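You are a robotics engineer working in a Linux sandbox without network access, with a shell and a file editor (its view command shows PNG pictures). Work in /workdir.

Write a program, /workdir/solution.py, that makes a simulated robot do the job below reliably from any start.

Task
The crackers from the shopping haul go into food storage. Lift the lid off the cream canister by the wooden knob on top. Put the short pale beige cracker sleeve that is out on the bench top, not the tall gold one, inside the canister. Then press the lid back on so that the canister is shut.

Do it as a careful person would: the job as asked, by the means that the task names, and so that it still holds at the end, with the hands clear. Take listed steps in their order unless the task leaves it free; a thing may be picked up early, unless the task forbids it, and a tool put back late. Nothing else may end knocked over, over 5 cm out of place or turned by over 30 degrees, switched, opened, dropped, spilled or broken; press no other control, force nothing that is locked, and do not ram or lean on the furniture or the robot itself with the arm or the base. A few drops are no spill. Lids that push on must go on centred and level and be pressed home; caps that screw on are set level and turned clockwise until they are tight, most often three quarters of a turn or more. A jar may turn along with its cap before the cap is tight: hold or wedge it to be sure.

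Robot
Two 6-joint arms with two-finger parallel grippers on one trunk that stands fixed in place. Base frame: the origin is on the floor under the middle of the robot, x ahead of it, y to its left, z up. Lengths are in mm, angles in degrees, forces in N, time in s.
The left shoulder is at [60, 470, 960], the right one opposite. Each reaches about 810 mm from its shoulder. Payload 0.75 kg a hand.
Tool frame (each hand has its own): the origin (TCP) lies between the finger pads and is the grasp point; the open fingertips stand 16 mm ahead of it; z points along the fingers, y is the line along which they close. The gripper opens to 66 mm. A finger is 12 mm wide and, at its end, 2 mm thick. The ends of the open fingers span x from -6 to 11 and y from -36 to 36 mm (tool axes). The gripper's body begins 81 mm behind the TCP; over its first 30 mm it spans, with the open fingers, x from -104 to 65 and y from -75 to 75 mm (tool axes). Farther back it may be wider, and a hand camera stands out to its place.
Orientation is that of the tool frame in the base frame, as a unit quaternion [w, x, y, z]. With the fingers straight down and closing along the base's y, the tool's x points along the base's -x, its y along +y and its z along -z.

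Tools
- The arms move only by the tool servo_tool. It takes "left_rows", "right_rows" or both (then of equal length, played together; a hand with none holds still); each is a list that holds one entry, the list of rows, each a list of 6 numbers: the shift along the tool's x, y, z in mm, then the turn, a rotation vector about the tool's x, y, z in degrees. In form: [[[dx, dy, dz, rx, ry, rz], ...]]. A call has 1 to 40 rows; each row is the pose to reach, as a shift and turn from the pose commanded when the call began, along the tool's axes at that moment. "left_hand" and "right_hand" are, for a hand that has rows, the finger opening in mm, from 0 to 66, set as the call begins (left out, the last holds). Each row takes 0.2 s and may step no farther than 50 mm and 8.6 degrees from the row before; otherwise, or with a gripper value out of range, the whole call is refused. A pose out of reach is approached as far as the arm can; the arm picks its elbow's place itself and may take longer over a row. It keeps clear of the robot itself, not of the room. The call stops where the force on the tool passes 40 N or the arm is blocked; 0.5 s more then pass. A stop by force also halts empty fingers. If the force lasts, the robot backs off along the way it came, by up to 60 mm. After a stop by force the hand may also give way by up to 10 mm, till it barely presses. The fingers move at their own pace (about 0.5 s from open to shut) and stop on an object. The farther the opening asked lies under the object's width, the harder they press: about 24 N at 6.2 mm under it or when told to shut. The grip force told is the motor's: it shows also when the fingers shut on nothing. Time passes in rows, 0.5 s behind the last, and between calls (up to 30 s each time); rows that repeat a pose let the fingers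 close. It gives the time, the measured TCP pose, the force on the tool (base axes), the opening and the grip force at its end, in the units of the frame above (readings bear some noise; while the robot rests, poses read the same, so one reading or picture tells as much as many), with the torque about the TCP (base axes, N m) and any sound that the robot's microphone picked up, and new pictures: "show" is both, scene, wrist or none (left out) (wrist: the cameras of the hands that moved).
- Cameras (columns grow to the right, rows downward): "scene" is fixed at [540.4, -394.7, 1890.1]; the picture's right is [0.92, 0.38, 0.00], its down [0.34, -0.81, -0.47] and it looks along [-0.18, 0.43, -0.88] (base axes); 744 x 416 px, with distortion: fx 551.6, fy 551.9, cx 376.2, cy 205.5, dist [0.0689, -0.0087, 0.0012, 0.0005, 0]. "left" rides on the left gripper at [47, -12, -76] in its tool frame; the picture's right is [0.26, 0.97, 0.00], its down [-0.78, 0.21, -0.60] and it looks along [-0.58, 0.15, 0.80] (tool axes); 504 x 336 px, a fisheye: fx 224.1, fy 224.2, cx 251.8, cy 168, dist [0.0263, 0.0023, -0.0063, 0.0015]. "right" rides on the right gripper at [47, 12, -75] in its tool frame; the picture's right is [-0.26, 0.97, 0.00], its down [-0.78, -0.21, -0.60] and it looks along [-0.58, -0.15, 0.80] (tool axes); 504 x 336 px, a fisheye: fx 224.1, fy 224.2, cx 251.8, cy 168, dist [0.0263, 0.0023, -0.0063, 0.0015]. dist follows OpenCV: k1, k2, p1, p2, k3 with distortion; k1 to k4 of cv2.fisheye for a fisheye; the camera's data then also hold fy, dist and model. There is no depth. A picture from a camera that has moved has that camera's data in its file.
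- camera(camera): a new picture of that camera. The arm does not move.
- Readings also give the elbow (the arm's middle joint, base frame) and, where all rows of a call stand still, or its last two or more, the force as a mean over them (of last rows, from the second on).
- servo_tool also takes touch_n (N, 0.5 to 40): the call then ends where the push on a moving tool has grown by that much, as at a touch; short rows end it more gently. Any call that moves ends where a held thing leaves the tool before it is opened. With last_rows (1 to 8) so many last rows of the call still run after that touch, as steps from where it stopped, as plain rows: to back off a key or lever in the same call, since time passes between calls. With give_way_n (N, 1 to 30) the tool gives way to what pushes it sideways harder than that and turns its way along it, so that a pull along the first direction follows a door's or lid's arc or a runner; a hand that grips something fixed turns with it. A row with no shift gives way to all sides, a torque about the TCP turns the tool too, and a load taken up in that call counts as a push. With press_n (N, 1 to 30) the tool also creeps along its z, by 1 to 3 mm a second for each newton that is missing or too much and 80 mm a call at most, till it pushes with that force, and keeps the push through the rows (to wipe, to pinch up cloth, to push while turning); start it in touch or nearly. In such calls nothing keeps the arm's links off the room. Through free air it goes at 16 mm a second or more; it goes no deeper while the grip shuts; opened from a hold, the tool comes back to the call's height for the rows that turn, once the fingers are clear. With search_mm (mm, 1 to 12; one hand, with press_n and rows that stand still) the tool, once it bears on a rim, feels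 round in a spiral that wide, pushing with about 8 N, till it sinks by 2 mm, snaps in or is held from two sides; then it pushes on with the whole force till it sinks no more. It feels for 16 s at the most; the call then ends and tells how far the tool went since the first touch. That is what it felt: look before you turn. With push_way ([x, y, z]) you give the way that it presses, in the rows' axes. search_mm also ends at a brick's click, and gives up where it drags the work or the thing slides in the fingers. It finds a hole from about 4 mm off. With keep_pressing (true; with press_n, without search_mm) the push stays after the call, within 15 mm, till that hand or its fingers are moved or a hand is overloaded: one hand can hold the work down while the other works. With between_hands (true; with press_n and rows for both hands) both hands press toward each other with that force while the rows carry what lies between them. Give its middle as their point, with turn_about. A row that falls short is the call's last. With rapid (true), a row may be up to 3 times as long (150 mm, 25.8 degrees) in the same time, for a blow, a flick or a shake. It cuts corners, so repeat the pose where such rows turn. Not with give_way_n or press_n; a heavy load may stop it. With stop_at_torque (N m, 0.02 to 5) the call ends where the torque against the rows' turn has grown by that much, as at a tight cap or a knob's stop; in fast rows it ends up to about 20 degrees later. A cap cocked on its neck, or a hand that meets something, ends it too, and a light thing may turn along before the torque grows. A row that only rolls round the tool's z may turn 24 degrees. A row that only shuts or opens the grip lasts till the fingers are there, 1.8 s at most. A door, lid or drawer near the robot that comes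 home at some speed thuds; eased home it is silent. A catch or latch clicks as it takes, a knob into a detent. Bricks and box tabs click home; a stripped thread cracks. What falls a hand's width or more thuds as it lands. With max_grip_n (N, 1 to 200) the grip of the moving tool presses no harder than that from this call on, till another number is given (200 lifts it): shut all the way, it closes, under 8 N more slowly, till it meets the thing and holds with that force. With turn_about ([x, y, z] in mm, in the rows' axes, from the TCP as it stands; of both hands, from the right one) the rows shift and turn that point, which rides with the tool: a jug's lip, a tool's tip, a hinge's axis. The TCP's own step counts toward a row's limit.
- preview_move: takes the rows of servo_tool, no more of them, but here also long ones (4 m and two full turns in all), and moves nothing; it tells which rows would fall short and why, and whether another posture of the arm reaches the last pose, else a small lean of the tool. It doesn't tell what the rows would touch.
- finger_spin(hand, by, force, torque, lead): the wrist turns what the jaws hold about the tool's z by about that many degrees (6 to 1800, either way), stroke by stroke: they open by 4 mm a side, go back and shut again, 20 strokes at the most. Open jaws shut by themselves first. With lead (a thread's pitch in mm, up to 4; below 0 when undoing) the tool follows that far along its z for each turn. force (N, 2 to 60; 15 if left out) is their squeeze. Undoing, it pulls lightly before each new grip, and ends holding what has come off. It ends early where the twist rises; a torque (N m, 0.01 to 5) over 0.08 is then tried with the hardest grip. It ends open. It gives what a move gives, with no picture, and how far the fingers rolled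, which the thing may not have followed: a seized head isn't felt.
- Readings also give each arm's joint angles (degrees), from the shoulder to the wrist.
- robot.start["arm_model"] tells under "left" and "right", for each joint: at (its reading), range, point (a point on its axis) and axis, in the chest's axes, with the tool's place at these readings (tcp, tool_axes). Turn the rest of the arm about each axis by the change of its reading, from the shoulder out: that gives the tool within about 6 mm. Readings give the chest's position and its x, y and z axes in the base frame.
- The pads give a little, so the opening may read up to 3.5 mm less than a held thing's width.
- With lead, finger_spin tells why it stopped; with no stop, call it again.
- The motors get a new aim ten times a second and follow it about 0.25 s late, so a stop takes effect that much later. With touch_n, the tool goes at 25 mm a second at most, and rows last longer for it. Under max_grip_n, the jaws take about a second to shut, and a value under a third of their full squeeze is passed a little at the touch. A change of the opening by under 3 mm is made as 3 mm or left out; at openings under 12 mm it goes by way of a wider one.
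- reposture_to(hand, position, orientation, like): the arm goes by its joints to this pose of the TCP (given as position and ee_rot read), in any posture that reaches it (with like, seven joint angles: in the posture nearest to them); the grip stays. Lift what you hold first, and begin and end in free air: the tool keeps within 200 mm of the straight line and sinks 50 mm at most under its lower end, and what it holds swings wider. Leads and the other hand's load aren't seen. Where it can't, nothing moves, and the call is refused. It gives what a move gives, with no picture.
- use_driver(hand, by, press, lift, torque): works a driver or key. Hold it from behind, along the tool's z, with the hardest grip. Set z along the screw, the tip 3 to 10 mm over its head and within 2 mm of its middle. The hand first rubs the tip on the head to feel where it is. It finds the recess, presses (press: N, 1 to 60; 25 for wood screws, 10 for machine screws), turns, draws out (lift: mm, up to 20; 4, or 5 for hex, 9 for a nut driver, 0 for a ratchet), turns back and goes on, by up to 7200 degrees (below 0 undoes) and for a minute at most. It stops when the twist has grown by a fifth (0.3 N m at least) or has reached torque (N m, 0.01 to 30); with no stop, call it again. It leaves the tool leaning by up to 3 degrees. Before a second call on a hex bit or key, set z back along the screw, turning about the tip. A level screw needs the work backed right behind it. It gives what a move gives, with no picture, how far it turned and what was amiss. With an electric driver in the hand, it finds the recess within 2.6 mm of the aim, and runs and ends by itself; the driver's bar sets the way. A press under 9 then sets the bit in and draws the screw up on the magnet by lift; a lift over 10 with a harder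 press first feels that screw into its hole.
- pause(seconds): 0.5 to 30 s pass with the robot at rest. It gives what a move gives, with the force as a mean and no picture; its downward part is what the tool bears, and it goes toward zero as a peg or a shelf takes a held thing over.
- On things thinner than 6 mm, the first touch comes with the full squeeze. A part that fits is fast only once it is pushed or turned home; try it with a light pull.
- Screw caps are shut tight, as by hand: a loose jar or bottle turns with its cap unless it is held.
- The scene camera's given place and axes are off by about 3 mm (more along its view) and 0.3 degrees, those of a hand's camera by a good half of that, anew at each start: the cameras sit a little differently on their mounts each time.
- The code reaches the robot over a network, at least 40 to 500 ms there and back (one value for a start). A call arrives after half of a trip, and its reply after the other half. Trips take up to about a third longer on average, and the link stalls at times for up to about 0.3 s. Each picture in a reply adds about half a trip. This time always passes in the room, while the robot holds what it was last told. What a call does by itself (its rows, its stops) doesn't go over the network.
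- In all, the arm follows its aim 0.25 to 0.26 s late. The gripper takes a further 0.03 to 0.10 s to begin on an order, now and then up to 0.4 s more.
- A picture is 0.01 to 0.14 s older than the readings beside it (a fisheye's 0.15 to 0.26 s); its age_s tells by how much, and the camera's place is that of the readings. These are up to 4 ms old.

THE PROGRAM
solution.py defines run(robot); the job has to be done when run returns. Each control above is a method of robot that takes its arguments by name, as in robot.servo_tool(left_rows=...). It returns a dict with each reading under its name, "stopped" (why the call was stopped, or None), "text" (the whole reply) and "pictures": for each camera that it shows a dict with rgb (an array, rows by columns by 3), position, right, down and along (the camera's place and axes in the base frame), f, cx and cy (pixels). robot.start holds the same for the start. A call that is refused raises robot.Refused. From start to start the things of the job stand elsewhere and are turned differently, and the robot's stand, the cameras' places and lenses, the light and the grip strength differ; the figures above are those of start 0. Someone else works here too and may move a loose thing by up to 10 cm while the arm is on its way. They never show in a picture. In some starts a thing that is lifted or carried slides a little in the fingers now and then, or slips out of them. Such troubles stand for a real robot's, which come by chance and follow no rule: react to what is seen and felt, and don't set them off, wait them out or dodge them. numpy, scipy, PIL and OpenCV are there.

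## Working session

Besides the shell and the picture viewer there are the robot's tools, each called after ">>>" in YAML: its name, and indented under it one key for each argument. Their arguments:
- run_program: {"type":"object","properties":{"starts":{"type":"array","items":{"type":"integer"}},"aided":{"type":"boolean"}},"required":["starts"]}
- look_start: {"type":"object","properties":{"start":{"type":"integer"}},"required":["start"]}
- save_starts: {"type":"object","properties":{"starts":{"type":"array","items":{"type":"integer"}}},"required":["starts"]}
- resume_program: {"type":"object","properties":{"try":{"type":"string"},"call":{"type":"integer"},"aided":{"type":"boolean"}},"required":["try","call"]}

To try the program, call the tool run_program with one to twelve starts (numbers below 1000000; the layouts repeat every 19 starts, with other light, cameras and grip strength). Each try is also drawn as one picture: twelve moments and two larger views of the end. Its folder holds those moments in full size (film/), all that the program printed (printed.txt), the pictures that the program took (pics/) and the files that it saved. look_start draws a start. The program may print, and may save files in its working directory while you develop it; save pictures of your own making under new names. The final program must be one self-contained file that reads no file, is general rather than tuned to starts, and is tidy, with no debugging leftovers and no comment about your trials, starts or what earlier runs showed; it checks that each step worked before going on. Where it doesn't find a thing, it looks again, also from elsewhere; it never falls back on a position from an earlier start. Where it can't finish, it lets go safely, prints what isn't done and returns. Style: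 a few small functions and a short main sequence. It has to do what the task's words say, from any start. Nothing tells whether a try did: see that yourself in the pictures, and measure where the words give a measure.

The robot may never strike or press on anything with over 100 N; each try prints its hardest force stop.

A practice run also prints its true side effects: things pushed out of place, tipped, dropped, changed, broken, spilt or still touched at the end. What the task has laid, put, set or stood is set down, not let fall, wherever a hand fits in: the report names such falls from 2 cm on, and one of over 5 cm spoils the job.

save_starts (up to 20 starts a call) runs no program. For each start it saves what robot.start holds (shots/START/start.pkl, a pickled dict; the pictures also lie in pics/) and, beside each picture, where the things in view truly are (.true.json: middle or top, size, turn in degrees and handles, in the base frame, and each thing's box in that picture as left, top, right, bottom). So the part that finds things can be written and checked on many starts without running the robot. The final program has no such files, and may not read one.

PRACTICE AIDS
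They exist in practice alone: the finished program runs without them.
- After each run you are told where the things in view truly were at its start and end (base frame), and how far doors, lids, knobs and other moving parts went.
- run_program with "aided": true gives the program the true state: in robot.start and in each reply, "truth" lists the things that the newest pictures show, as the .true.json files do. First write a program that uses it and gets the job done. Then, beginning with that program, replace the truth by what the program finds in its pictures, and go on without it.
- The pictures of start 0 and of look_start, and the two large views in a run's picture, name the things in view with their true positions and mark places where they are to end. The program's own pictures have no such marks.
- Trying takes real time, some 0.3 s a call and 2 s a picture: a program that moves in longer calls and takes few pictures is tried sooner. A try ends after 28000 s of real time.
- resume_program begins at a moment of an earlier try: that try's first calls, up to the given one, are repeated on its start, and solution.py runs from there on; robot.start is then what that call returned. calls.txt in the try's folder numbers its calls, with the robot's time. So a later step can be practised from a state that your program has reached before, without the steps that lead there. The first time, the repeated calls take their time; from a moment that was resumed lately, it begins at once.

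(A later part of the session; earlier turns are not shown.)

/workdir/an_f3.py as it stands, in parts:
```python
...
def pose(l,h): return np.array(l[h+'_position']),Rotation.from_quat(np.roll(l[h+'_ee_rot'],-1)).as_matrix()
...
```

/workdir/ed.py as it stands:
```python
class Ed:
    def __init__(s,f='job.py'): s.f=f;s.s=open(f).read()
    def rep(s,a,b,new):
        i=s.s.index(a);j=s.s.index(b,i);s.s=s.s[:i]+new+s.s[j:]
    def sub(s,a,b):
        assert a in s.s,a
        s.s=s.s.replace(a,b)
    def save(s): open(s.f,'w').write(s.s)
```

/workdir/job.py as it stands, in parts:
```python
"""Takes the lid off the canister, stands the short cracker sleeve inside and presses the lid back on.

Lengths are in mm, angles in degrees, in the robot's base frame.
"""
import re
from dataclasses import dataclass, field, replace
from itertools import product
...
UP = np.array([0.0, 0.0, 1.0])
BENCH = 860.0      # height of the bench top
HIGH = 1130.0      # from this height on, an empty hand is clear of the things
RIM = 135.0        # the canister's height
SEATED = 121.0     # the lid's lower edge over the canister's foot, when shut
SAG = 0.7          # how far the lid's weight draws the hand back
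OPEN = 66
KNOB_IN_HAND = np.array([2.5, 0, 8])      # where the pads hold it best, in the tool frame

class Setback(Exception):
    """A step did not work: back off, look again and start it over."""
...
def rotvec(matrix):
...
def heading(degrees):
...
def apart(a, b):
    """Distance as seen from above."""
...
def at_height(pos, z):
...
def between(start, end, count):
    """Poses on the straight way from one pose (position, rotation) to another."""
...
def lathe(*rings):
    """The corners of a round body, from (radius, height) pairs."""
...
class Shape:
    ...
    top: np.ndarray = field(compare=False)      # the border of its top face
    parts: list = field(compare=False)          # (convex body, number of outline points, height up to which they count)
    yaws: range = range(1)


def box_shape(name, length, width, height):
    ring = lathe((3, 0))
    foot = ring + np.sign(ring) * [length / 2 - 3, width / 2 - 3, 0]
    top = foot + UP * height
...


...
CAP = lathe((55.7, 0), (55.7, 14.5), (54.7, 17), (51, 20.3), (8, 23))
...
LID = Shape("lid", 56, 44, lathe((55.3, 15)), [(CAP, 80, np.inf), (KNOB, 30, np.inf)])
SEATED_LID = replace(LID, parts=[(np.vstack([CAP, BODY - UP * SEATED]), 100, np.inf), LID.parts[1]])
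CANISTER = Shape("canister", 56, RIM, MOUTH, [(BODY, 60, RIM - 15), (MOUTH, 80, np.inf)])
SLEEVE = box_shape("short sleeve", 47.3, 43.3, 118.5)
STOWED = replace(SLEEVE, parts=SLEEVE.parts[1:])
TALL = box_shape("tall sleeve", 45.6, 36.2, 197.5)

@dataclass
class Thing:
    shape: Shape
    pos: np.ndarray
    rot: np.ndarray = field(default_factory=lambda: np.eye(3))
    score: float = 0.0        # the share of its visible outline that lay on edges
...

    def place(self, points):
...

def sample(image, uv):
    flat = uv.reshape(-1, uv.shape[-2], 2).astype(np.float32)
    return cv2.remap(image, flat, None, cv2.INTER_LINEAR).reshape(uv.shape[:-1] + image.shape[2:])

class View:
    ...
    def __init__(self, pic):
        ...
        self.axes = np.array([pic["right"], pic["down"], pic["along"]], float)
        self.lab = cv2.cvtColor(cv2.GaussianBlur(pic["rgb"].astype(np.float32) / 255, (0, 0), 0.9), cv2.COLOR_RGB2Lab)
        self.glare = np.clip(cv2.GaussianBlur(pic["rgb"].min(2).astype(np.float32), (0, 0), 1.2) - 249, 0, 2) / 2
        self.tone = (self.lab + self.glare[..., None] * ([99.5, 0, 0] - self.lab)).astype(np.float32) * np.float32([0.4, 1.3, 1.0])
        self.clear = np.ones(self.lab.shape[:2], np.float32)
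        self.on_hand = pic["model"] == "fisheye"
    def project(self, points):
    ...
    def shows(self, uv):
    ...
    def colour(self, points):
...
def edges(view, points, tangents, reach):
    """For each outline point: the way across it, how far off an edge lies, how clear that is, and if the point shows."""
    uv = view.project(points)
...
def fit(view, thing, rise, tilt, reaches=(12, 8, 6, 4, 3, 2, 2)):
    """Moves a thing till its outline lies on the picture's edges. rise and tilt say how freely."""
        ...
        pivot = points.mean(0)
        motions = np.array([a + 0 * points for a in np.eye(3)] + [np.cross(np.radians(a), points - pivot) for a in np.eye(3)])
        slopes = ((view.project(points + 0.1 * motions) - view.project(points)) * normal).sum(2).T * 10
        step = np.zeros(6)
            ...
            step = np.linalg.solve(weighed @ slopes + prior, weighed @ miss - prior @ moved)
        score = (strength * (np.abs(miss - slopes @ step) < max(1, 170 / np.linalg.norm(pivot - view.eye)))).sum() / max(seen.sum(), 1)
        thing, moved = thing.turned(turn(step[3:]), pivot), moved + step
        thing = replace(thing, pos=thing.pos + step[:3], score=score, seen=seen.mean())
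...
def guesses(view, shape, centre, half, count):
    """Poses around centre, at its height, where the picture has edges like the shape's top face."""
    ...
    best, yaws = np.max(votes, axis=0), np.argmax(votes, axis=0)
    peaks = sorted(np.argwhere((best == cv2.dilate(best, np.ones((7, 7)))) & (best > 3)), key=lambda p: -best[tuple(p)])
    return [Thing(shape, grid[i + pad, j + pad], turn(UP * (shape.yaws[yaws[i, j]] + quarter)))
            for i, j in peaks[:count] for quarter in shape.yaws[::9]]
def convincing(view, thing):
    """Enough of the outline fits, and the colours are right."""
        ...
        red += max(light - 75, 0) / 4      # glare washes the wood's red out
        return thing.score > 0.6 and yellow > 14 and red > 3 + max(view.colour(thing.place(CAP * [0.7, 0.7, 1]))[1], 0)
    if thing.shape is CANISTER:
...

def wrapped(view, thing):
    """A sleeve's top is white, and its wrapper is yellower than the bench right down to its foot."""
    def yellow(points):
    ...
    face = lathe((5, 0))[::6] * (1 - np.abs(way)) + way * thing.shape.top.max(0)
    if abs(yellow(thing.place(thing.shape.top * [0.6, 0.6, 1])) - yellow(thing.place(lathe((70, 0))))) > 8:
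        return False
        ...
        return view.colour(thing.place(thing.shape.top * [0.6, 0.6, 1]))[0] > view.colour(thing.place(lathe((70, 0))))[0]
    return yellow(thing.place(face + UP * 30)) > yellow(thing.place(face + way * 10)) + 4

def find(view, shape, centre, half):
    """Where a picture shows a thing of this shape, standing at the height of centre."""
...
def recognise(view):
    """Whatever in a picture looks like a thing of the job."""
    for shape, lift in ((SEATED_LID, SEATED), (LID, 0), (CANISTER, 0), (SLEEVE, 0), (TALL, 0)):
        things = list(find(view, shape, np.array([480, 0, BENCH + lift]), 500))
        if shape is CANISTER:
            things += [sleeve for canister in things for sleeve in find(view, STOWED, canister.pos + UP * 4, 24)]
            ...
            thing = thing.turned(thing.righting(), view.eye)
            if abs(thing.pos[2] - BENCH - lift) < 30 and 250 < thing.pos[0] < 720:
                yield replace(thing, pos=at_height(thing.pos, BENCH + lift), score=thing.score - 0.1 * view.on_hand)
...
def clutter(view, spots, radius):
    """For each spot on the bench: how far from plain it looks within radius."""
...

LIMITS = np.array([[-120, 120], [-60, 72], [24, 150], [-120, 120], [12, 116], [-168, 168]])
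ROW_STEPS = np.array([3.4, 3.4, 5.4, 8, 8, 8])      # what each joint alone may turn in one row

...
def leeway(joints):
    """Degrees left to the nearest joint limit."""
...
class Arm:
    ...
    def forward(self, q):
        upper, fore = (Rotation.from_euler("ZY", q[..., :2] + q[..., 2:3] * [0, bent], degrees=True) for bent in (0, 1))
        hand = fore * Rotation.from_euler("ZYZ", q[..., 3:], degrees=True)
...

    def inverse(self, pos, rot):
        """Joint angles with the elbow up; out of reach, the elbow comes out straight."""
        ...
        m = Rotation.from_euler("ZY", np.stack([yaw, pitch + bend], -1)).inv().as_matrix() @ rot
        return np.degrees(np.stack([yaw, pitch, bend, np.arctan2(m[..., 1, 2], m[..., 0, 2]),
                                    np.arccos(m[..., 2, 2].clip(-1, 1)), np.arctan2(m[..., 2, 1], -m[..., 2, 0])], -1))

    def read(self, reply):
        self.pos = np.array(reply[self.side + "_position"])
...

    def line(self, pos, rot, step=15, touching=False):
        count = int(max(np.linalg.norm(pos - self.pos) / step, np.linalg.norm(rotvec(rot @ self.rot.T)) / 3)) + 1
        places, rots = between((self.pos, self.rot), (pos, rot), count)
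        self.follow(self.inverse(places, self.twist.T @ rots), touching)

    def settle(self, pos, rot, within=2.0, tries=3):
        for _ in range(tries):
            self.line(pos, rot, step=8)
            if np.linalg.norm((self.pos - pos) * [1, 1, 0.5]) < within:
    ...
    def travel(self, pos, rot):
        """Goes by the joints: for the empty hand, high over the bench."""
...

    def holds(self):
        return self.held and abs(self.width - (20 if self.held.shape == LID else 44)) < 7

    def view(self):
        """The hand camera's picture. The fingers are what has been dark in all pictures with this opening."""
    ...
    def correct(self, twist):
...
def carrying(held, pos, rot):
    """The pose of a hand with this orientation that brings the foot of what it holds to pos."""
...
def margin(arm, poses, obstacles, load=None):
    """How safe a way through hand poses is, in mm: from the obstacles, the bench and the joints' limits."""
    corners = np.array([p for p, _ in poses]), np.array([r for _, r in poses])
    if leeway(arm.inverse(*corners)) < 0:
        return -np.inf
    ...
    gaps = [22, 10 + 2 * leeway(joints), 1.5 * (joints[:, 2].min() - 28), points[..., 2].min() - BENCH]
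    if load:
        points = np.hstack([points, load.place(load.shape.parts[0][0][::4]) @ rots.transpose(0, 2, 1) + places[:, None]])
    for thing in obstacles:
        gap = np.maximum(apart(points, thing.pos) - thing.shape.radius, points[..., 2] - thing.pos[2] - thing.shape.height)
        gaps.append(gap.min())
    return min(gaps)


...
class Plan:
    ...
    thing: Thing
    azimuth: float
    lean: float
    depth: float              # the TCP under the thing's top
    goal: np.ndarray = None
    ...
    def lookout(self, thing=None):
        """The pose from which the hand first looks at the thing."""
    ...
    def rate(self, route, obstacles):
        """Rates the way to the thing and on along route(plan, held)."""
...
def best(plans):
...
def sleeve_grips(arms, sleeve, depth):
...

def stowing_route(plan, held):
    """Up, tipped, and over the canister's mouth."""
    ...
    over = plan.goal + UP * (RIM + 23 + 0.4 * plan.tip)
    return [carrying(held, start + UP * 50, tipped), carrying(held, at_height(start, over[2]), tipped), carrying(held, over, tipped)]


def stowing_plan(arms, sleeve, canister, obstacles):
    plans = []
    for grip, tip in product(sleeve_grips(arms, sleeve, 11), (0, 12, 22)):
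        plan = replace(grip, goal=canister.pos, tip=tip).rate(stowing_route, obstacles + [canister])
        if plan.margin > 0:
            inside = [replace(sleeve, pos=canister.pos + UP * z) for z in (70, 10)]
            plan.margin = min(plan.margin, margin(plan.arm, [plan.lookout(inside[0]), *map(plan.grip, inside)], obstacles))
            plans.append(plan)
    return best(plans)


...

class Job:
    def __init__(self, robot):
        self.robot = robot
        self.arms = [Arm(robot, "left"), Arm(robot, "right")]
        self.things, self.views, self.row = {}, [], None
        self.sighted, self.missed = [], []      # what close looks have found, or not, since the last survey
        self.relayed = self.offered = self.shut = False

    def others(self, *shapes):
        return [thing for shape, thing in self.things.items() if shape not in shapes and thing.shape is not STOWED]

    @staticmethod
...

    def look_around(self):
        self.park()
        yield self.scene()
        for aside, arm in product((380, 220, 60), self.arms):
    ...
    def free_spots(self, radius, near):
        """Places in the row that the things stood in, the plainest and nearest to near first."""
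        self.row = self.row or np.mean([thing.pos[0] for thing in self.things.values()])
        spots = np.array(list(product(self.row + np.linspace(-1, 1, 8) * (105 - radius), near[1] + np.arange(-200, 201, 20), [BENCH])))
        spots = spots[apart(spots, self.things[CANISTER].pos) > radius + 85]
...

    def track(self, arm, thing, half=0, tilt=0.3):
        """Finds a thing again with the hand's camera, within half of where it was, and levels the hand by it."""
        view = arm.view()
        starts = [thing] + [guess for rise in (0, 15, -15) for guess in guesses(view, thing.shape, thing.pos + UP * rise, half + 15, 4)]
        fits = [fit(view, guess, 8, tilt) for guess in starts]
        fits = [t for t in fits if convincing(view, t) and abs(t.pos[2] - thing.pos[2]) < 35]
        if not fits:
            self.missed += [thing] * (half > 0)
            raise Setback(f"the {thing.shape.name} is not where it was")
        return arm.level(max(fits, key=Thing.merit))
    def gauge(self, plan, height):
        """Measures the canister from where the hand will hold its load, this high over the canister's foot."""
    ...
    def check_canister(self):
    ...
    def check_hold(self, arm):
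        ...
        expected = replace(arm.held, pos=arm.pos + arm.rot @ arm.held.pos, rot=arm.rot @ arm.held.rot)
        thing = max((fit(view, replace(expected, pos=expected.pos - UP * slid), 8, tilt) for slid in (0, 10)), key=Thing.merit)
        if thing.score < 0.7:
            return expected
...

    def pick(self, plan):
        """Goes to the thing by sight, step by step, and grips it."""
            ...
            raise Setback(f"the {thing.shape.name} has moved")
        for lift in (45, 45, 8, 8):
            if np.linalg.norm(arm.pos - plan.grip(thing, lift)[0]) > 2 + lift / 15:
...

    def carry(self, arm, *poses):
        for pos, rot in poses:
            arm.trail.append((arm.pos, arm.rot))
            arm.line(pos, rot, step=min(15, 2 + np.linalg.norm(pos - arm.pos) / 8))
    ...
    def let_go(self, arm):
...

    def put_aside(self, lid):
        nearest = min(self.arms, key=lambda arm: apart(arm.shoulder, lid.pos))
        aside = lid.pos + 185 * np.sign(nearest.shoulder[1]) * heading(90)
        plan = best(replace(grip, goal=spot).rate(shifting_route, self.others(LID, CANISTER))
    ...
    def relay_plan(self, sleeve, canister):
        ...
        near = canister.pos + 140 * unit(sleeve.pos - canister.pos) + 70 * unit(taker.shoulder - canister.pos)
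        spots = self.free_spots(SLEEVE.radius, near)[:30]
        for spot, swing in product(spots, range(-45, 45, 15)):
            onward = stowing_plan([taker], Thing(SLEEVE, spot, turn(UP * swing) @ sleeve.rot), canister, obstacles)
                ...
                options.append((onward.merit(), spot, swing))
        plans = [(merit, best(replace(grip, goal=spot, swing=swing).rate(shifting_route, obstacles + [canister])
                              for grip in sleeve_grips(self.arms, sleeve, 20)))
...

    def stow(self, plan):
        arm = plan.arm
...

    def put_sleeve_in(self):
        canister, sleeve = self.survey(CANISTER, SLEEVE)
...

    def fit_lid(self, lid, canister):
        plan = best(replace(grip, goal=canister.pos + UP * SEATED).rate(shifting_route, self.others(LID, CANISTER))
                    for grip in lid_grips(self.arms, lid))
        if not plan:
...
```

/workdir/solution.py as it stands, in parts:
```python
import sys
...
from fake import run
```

```bash
cd /workdir; cat > e2.py <<'E'
from ed import Ed
e=Ed()
# ---- header and constants
e.sub('''"""Takes the lid off the canister, stands the short cracker sleeve inside and presses the lid back on.

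Lengths are in mm, angles in degrees, in the robot's base frame.
"""''','''"""Takes the lid off the canister, stands the short cracker sleeve inside and presses the lid back on.

Things are found by fitting their outlines to the pictures, and each grip and each placement is steered by the
hand's own camera. Every step begins with a look at the bench, and is repeated till that look shows it done.
Lengths are in mm, angles in degrees, in the robot's base frame.
"""''')
e.sub('''OPEN = 66
''','''OPEN = 66          # the fingers' full opening
''')
e.sub('''    parts: list = field(compare=False)          # (convex body, number of outline points, height up to which they count)
    yaws: range = range(1)
''','''    parts: list = field(compare=False)          # (convex body, outline points, height up to which they count)
    yaws: range = range(1)                      # the turns about the vertical that look different
''')
e.sub('''def box_shape(name, length, width, height):
''','''def box_shape(name, length, width, height):
    """An upright box with rounded corners."""
''')
e.sub('''STOWED = replace(SLEEVE, parts=SLEEVE.parts[1:])
''','''STOWED = replace(SLEEVE, parts=SLEEVE.parts[1:])      # in the canister or the fingers only its top shows
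''')
e.sub('''class Thing:
    shape: Shape
''','''class Thing:
    """A shape at a pose."""
    shape: Shape
''')
# ---- seeing
e.sub('''def sample(image, uv):
''','''def sample(image, uv):
    """An image's values at pixel places."""
''')
e.rep('''        self.lab = cv2.cvtColor(''','''        self.clear = np.ones''','''        rgb = pic["rgb"].astype(np.float32)
        self.lab = cv2.cvtColor(cv2.GaussianBlur(rgb / 255, (0, 0), 0.9), cv2.COLOR_RGB2Lab)
        self.glare = np.clip(cv2.GaussianBlur(rgb.min(2), (0, 0), 1.2) - 249, 0, 2) / 2
        whitened = self.lab + self.glare[..., None] * ([99.5, 0, 0] - self.lab)
        self.tone = whitened.astype(np.float32) * np.float32([0.4, 1.3, 1.0])
''')
e.sub('''    """For each outline point: the way across it, how far off an edge lies, how clear that is, and if the point shows."""''',
'''    """For each outline point: the way across it, how far off an edge lies, how clear that is, and if it shows."""''')
e.rep('''        motions = np.array([a + 0''','''        slopes = (''','''        shifts = [axis + 0 * points for axis in np.eye(3)]
        motions = np.array(shifts + [np.cross(np.radians(axis), points - pivot) for axis in np.eye(3)])
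''')
e.rep('''        score = (strength * (np.abs''','''        thing, moved =''','''        on_edge = np.abs(miss - slopes @ step) < max(1, 170 / np.linalg.norm(pivot - view.eye))
        score = (strength * on_edge).sum() / max(seen.sum(), 1)
''')
e.rep('''    peaks = sorted(np.argwhere''','''    return [Thing(shape, grid''','''    peaks = np.argwhere((best == cv2.dilate(best, np.ones((7, 7)))) & (best > 3))
    peaks = sorted(peaks, key=lambda peak: -best[tuple(peak)])
''')
e.rep('''        return thing.score > 0.6 and yellow''','''def wrapped''','''        cap_red = view.colour(thing.place(CAP * [0.7, 0.7, 1]))[1]
        return thing.score > 0.6 and yellow > 14 and red > 3 + max(cap_red, 0)
    if thing.shape is CANISTER:
        return thing.score > 0.65 and view.colour(thing.place(lathe((46, RIM))))[0] < 60
    top = thing.place(thing.shape.top * [0.6, 0.6, 1])
    top_shows = thing.shape is TALL or view.shows(view.project(top)).mean() > 0.6
    return thing.score > 0.7 and top_shows and view.colour(top)[0] > 45


''')
e.rep('''    if abs(yellow(thing.place(thing.shape.top''','''    return yellow(thing.place(face + UP''','''    top, around = thing.place(thing.shape.top * [0.6, 0.6, 1]), thing.place(lathe((70, 0)))
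    if abs(yellow(top) - yellow(around)) > 8:
        return False
    if eye @ way - face[0] @ way < 0.15 * eye[2]:      # seen from right above, no side shows
        return view.colour(top)[0] > view.colour(around)[0]
''')
e.sub('''    for shape, lift in ((SEATED_LID, SEATED), (LID, 0), (CANISTER, 0), (SLEEVE, 0), (TALL, 0)):
        things = list(find(view, shape, np.array([480, 0, BENCH + lift]), 500))
''','''    for shape, lift in ((SEATED_LID, SEATED), (LID, 0), (CANISTER, 0), (SLEEVE, 0), (TALL, 0)):
        things = list(find(view, shape, np.array([np.mean(REACH), 0, BENCH + lift]), 500))
''')
e.sub('''250 < thing.pos[0] < 720''','''REACH[0] < thing.pos[0] < REACH[1]''')
e.sub('''HIGH = 1130.0 ''','''REACH = 245, 715   # the strip of it, ahead of the robot, that the hands can work on
HIGH = 1130.0 ''')
# ---- moving
e.sub('''LIMITS = np.array([[-120, 120], [-60, 72], [24, 150], [-120, 120], [12, 116], [-168, 168]])
''','''LIMITS = np.array([[-120, 120], [-60, 72], [24, 150], [-120, 120], [12, 116], [-168, 168]])      # joints' safe ranges
''')
e.rep('''        upper, fore = (Rotation''','''    def inverse''','''        """The hand's pose at these joint angles."""
        upper = Rotation.from_euler("ZY", q[..., :2], degrees=True)
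        fore = Rotation.from_euler("ZY", q[..., :2] + q[..., 2:3] * [0, 1], degrees=True)
        hand = fore * Rotation.from_euler("ZYZ", q[..., 3:], degrees=True)
        links = [link.apply(UP * length) for link, length in zip((upper, fore, hand), self.links)]
        return self.shoulder + sum(links), hand.as_matrix()

''')
e.rep('''        return np.degrees(np.stack([yaw, pitch, bend''','''    def read''','''        twist, roll = np.arctan2(m[..., 1, 2], m[..., 0, 2]), np.arctan2(m[..., 2, 1], -m[..., 2, 0])
        return np.degrees(np.stack([yaw, pitch, bend, twist, np.arccos(m[..., 2, 2].clip(-1, 1)), roll], -1))

''')
e.sub('''    def line(self, pos, rot, step=15, touching=False):
''','''    def line(self, pos, rot, step=15, touching=False):
        """Goes straight to a pose, about step mm a row."""
''')
e.sub('''    def settle(self, pos, rot, within=2.0, tries=3):
''','''    def settle(self, pos, rot, within=2.0, tries=3):
        """Goes to a pose again till the hand has truly come to rest there."""
''')
e.sub('''    def holds(self):
        return self.held and abs(self.width - (20 if self.held.shape == LID else 44)) < 7
''','''    def holds(self):
        """The fingers stand as wide as the knob or sleeve that they took."""
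        return self.held and abs(self.width - (20 if self.held.shape == LID else 44)) < 7
''')
# ---- planning
e.rep('''    if load:
        points''','''    return min(gaps)''','''    if load:
        corners = load.place(load.shape.parts[0][0][::4])
        points = np.hstack([points, corners @ rots.transpose(0, 2, 1) + places[:, None]])
    for thing in obstacles:
        beside, over = apart(points, thing.pos) - thing.shape.radius, points[..., 2] - thing.pos[2] - thing.shape.height
        gaps.append(np.maximum(beside, over).min())
''')
e.sub('''    corners = np.array([p for p, _ in poses]), np.array([r for _, r in poses])
    if leeway(arm.inverse(*corners)) < 0:''','''    if leeway(arm.inverse(*map(np.array, zip(*poses)))) < 0:''')
e.sub('''    azimuth: float
    lean: float
''','''    azimuth: float            # the way that the fingers point, seen from above
    lean: float               # their lean from straight down
''')
e.sub('''    return [carrying(held, start + UP * 50, tipped), carrying(held, at_height(start, over[2]), tipped), carrying(held, over, tipped)]''',
'''    return [carrying(held, pos, tipped) for pos in (start + UP * 50, at_height(start, over[2]), over)]''')
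e.sub('''def stowing_plan(arms, sleeve, canister, obstacles):
''','''def stowing_plan(arms, sleeve, canister, obstacles):
    """The best way to take the sleeve from where it stands into the canister, if there is one."""
''')
e.sub('''            plan.margin = min(plan.margin, margin(plan.arm, [plan.lookout(inside[0]), *map(plan.grip, inside)], obstacles))
''','''            way_in = [plan.lookout(inside[0]), *map(plan.grip, inside)]
            plan.margin = min(plan.margin, margin(plan.arm, way_in, obstacles))
''')
# ---- job
e.sub('''class Job:
    def''','''class Job:
    """What is known about the bench, and the steps of the work. A step returns True once it is seen to be done."""

    def''')
e.sub('''        self.relayed = self.offered = self.shut = False
''','''        self.relayed = False                    # the sleeve was moved to a handier place
        self.offered = False                    # it was brought over the canister
        self.shut = False                       # the lid was heard to snap home
''')
e.sub('''    def others(self, *shapes):
''','''    def others(self, *shapes):
        """The things on the bench other than these."""
''')
e.sub('''    def look_around(self):
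''','''    def look_around(self):
        """Views from the fixed camera, then from the hands' cameras, from ever nearer the middle."""
''')
e.rep('''        spots = np.array(list(product(self.row''','''    def track''','''        xs, ys = self.row + np.linspace(-1, 1, 8) * (105 - radius), near[1] + np.arange(-200, 201, 20)
        spots = np.array(list(product(xs, ys, [BENCH])))
        spots = spots[apart(spots, self.things[CANISTER].pos) > radius + 85]
        untidy = np.min([clutter(view, spots, radius) for view in self.views], axis=0)
        return spots[np.argsort(apart(spots, near) + 8 * untidy)]

''')
e.rep('''        starts = [thing] + [guess for rise''','''        if not fits''','''        nearby = [guesses(view, thing.shape, thing.pos + UP * rise, half + 15, 4) for rise in (0, 15, -15)]
        fits = [fit(view, guess, 8, tilt) for guess in sum(nearby, [thing])]
        fits = [found for found in fits if convincing(view, found) and abs(found.pos[2] - thing.pos[2]) < 35]
''')
e.sub('''            self.missed += [thing] * (half > 0)
''','''            if half:
                self.missed.append(thing)
''')
e.rep('''        thing = max((fit(view, replace(expected''','''        if thing.score < 0.7''','''        fits = [fit(view, replace(expected, pos=expected.pos - UP * slid), 8, tilt) for slid in (0, 10)]
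        thing = max(fits, key=Thing.merit)
''')
e.rep('''    def pick(self, plan):''','''        for lift in (45, 45''','''    def spot(self, plan):
        """Looks at the thing from above it. If it has moved far, the plan no longer holds."""
        plan.arm.travel(*plan.lookout())
        tilt, leniency = (0.3, 45) if plan.thing.shape is LID else (4, 32)
        thing = self.track(plan.arm, plan.thing, 120, tilt)
        turned = np.linalg.norm(rotvec(plan.grip(thing)[1] @ plan.grip()[1].T))
        if apart(thing.pos, plan.thing.pos) > leniency or turned > 15:
            self.sighted = [replace(thing, pos=at_height(thing.pos, plan.thing.pos[2]), score=2)]
            raise Setback(f"the {thing.shape.name} has moved")
        return thing

    def pick(self, plan):
        """Goes to the thing by sight, step by step, and grips it."""
        arm, thing = plan.arm, self.spot(plan)
''')
e.sub('''    def carry(self, arm, *poses):
''','''    def carry(self, arm, *poses):
        """Moves the loaded hand through poses, and keeps its trail for the way back."""
''')
e.sub('''    def put_aside(self, lid):
''','''    def put_aside(self, lid):
        """Lifts the lid off by its knob and sets it on a free spot."""
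''')
e.sub('''        spots = self.free_spots(SLEEVE.radius, near)[:30]
        for spot, swing in product(spots, range(-45, 45, 15)):''','''        for spot, swing in product(self.free_spots(SLEEVE.radius, near)[:30], range(-45, 45, 15)):''')
e.rep('''        plans = [(merit, best(replace(grip''','''    def stow''','''        plans = []
        for merit, spot, swing in sorted(options, key=lambda option: -option[0])[:25]:
            plan = best(replace(grip, goal=spot, swing=swing).rate(shifting_route, obstacles + [canister])
                        for grip in sleeve_grips(self.arms, sleeve, 20))
            if plan:
                plans.append((merit + plan.merit(), plan))
        return max(plans, key=lambda pair: pair[0], default=(0, None))[1]

''')
e.rep('''    def stow(self, plan):''','''    def put_sleeve_in''','''    def lower_in(self, arm, plan):
        """Rights the sleeve on its way into the mouth, and lowers it till it stands or the fingers are at the rim."""
        self.check_hold(arm)
        rot = plan.grip()[1]
        over, half_in = stowing_route(plan, arm.held)[2], carrying(arm.held, plan.goal + UP * 70, rot)
        self.carry(arm, *zip(*between(over, half_in, 2)))
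        self.check_hold(arm)
        pos, _ = carrying(arm.held, plan.goal + 10 * heading(plan.azimuth), rot)
        fingers_at_rim = plan.goal[2] + RIM - 31 + 0.6 * plan.lean
        arm.line(at_height(pos, max(pos[2], fingers_at_rim)), rot, step=5, touching=True)

    def stow(self, plan):
        """Takes the sleeve and stands it in the canister."""
        arm = plan.arm
        plan.goal, twist = self.gauge(plan, 70)
        self.pick(plan)
        self.carry(arm, *stowing_route(plan, arm.held)[:2])
        arm.correct(twist)
        self.check_canister()
        self.check_hold(arm)
        self.offered = True
        self.carry(arm, stowing_route(plan, arm.held)[2])
        self.lower_in(arm, plan)
        self.let_go(arm)

''')
e.sub('''    def fit_lid(self, lid, canister):
''','''    def fit_lid(self, lid, canister):
        """Takes the lid by its knob and presses it on the canister."""
''')
e.save()
E
python e2.py; python -c "import job"; awk 'length>120{print NR": "$0}' job.py; wc -l job.py; python t_plan.py | cut -c1-190; python t_surv.py surv2.pkl 025_start8 >/dev/null; python t_surv2.py surv2.pkl | cut -c1-170
```

```text
946 job.py
0  r lid az66 l40+0 sw0 m22 [ -14. -165.] | l sho az0 l30+0 sw30 m22 [-80. 111.] | r sho az30 l37+22 sw0 m20 [0. 0.] | r lid az71 l40+0 sw0 m22 [0. 0.] 3s
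1  r lid az73 l32+0 sw0 m22 [   0. -185.] | l sho az0 l30+0 sw15 m22 [-80. 106.] | r sho az15 l30+22 sw0 m22 [0. 0.] | r lid az13 l32+0 sw0 m22 [0. 0.] 5s
3  r lid az59 l40+0 sw0 m22 [   0. -185.] | l sho az0 l44+0 sw0 m22 [-80.  97.] | r sho az0 l44+22 sw0 m21 [0. 0.] | r lid az61 l40+0 sw0 m22 [0. 0.] 3s
4  r lid az70 l32+0 sw0 m22 [   0. -185.] | l sho az0 l30+0 sw0 m22 [-80.  88.] | r sho az0 l30+22 sw0 m22 [0. 0.] | r lid az7 l32+0 sw0 m22 [0. 0.] 7s
5  r lid az66 l32+0 sw0 m22 [   0. -185.] | l sho az0 l30+0 sw0 m22 [-80.  92.] | r sho az0 l30+22 sw0 m22 [0. 0.] | r lid az4 l32+0 sw0 m22 [0. 0.] 6s
6  r lid az66 l32+0 sw0 m22 [ -56. -145.] | l sho az0 l30+0 sw0 m22 [-80. 112.] | r sho az0 l30+12 sw0 m22 [0. 0.] | r lid az10 l32+0 sw0 m22 [0. 0.] 9s
SEATED_LID true [0.88 0.89 0.93] ('025_start81', 161) err [4. 9. 9.] false 1 ['0.66 025_start80 10 [ 428. -124.]']
SLEEVE true [0.93 0.94 0.98] ('025_start82', 9) err [ 6. 10. 10.] false 12 ['0.80 025_start80 115 [452. 256.]', '0.76 025_start80 120 [451. 256.]', '0.72 025_start82 73 [
TALL true [0.84 0.86 0.92] ('025_start83', 10) err [5. 8. 8.] false 4 ['0.76 025_start81 37 [416. 217.]', '0.71 025_start81 119 [412. 209.]', '0.71 025_start81 72 [414. 2
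LID true [0.76 0.77 0.83] ('025_start82', 123) err [ 8. 11. 13.] false 2 ['0.62 025_start81 10 [ 519. -219.]', '0.55 025_start83 10 [ 566. -175.]']
CANISTER true [0.93 0.95 0.98] ('025_start83', 43) err [ 5. 11. 11.] false 0 []
STOWED true [0.98 0.98 1.  ] ('025_start83', 122) err [5. 8. 8.] false 0 []
```

```bash
cd /workdir; cp job.py job_v6.py; cp solution.py stub_fake.py; cp job.py solution.py
```

```text
(no output)
```

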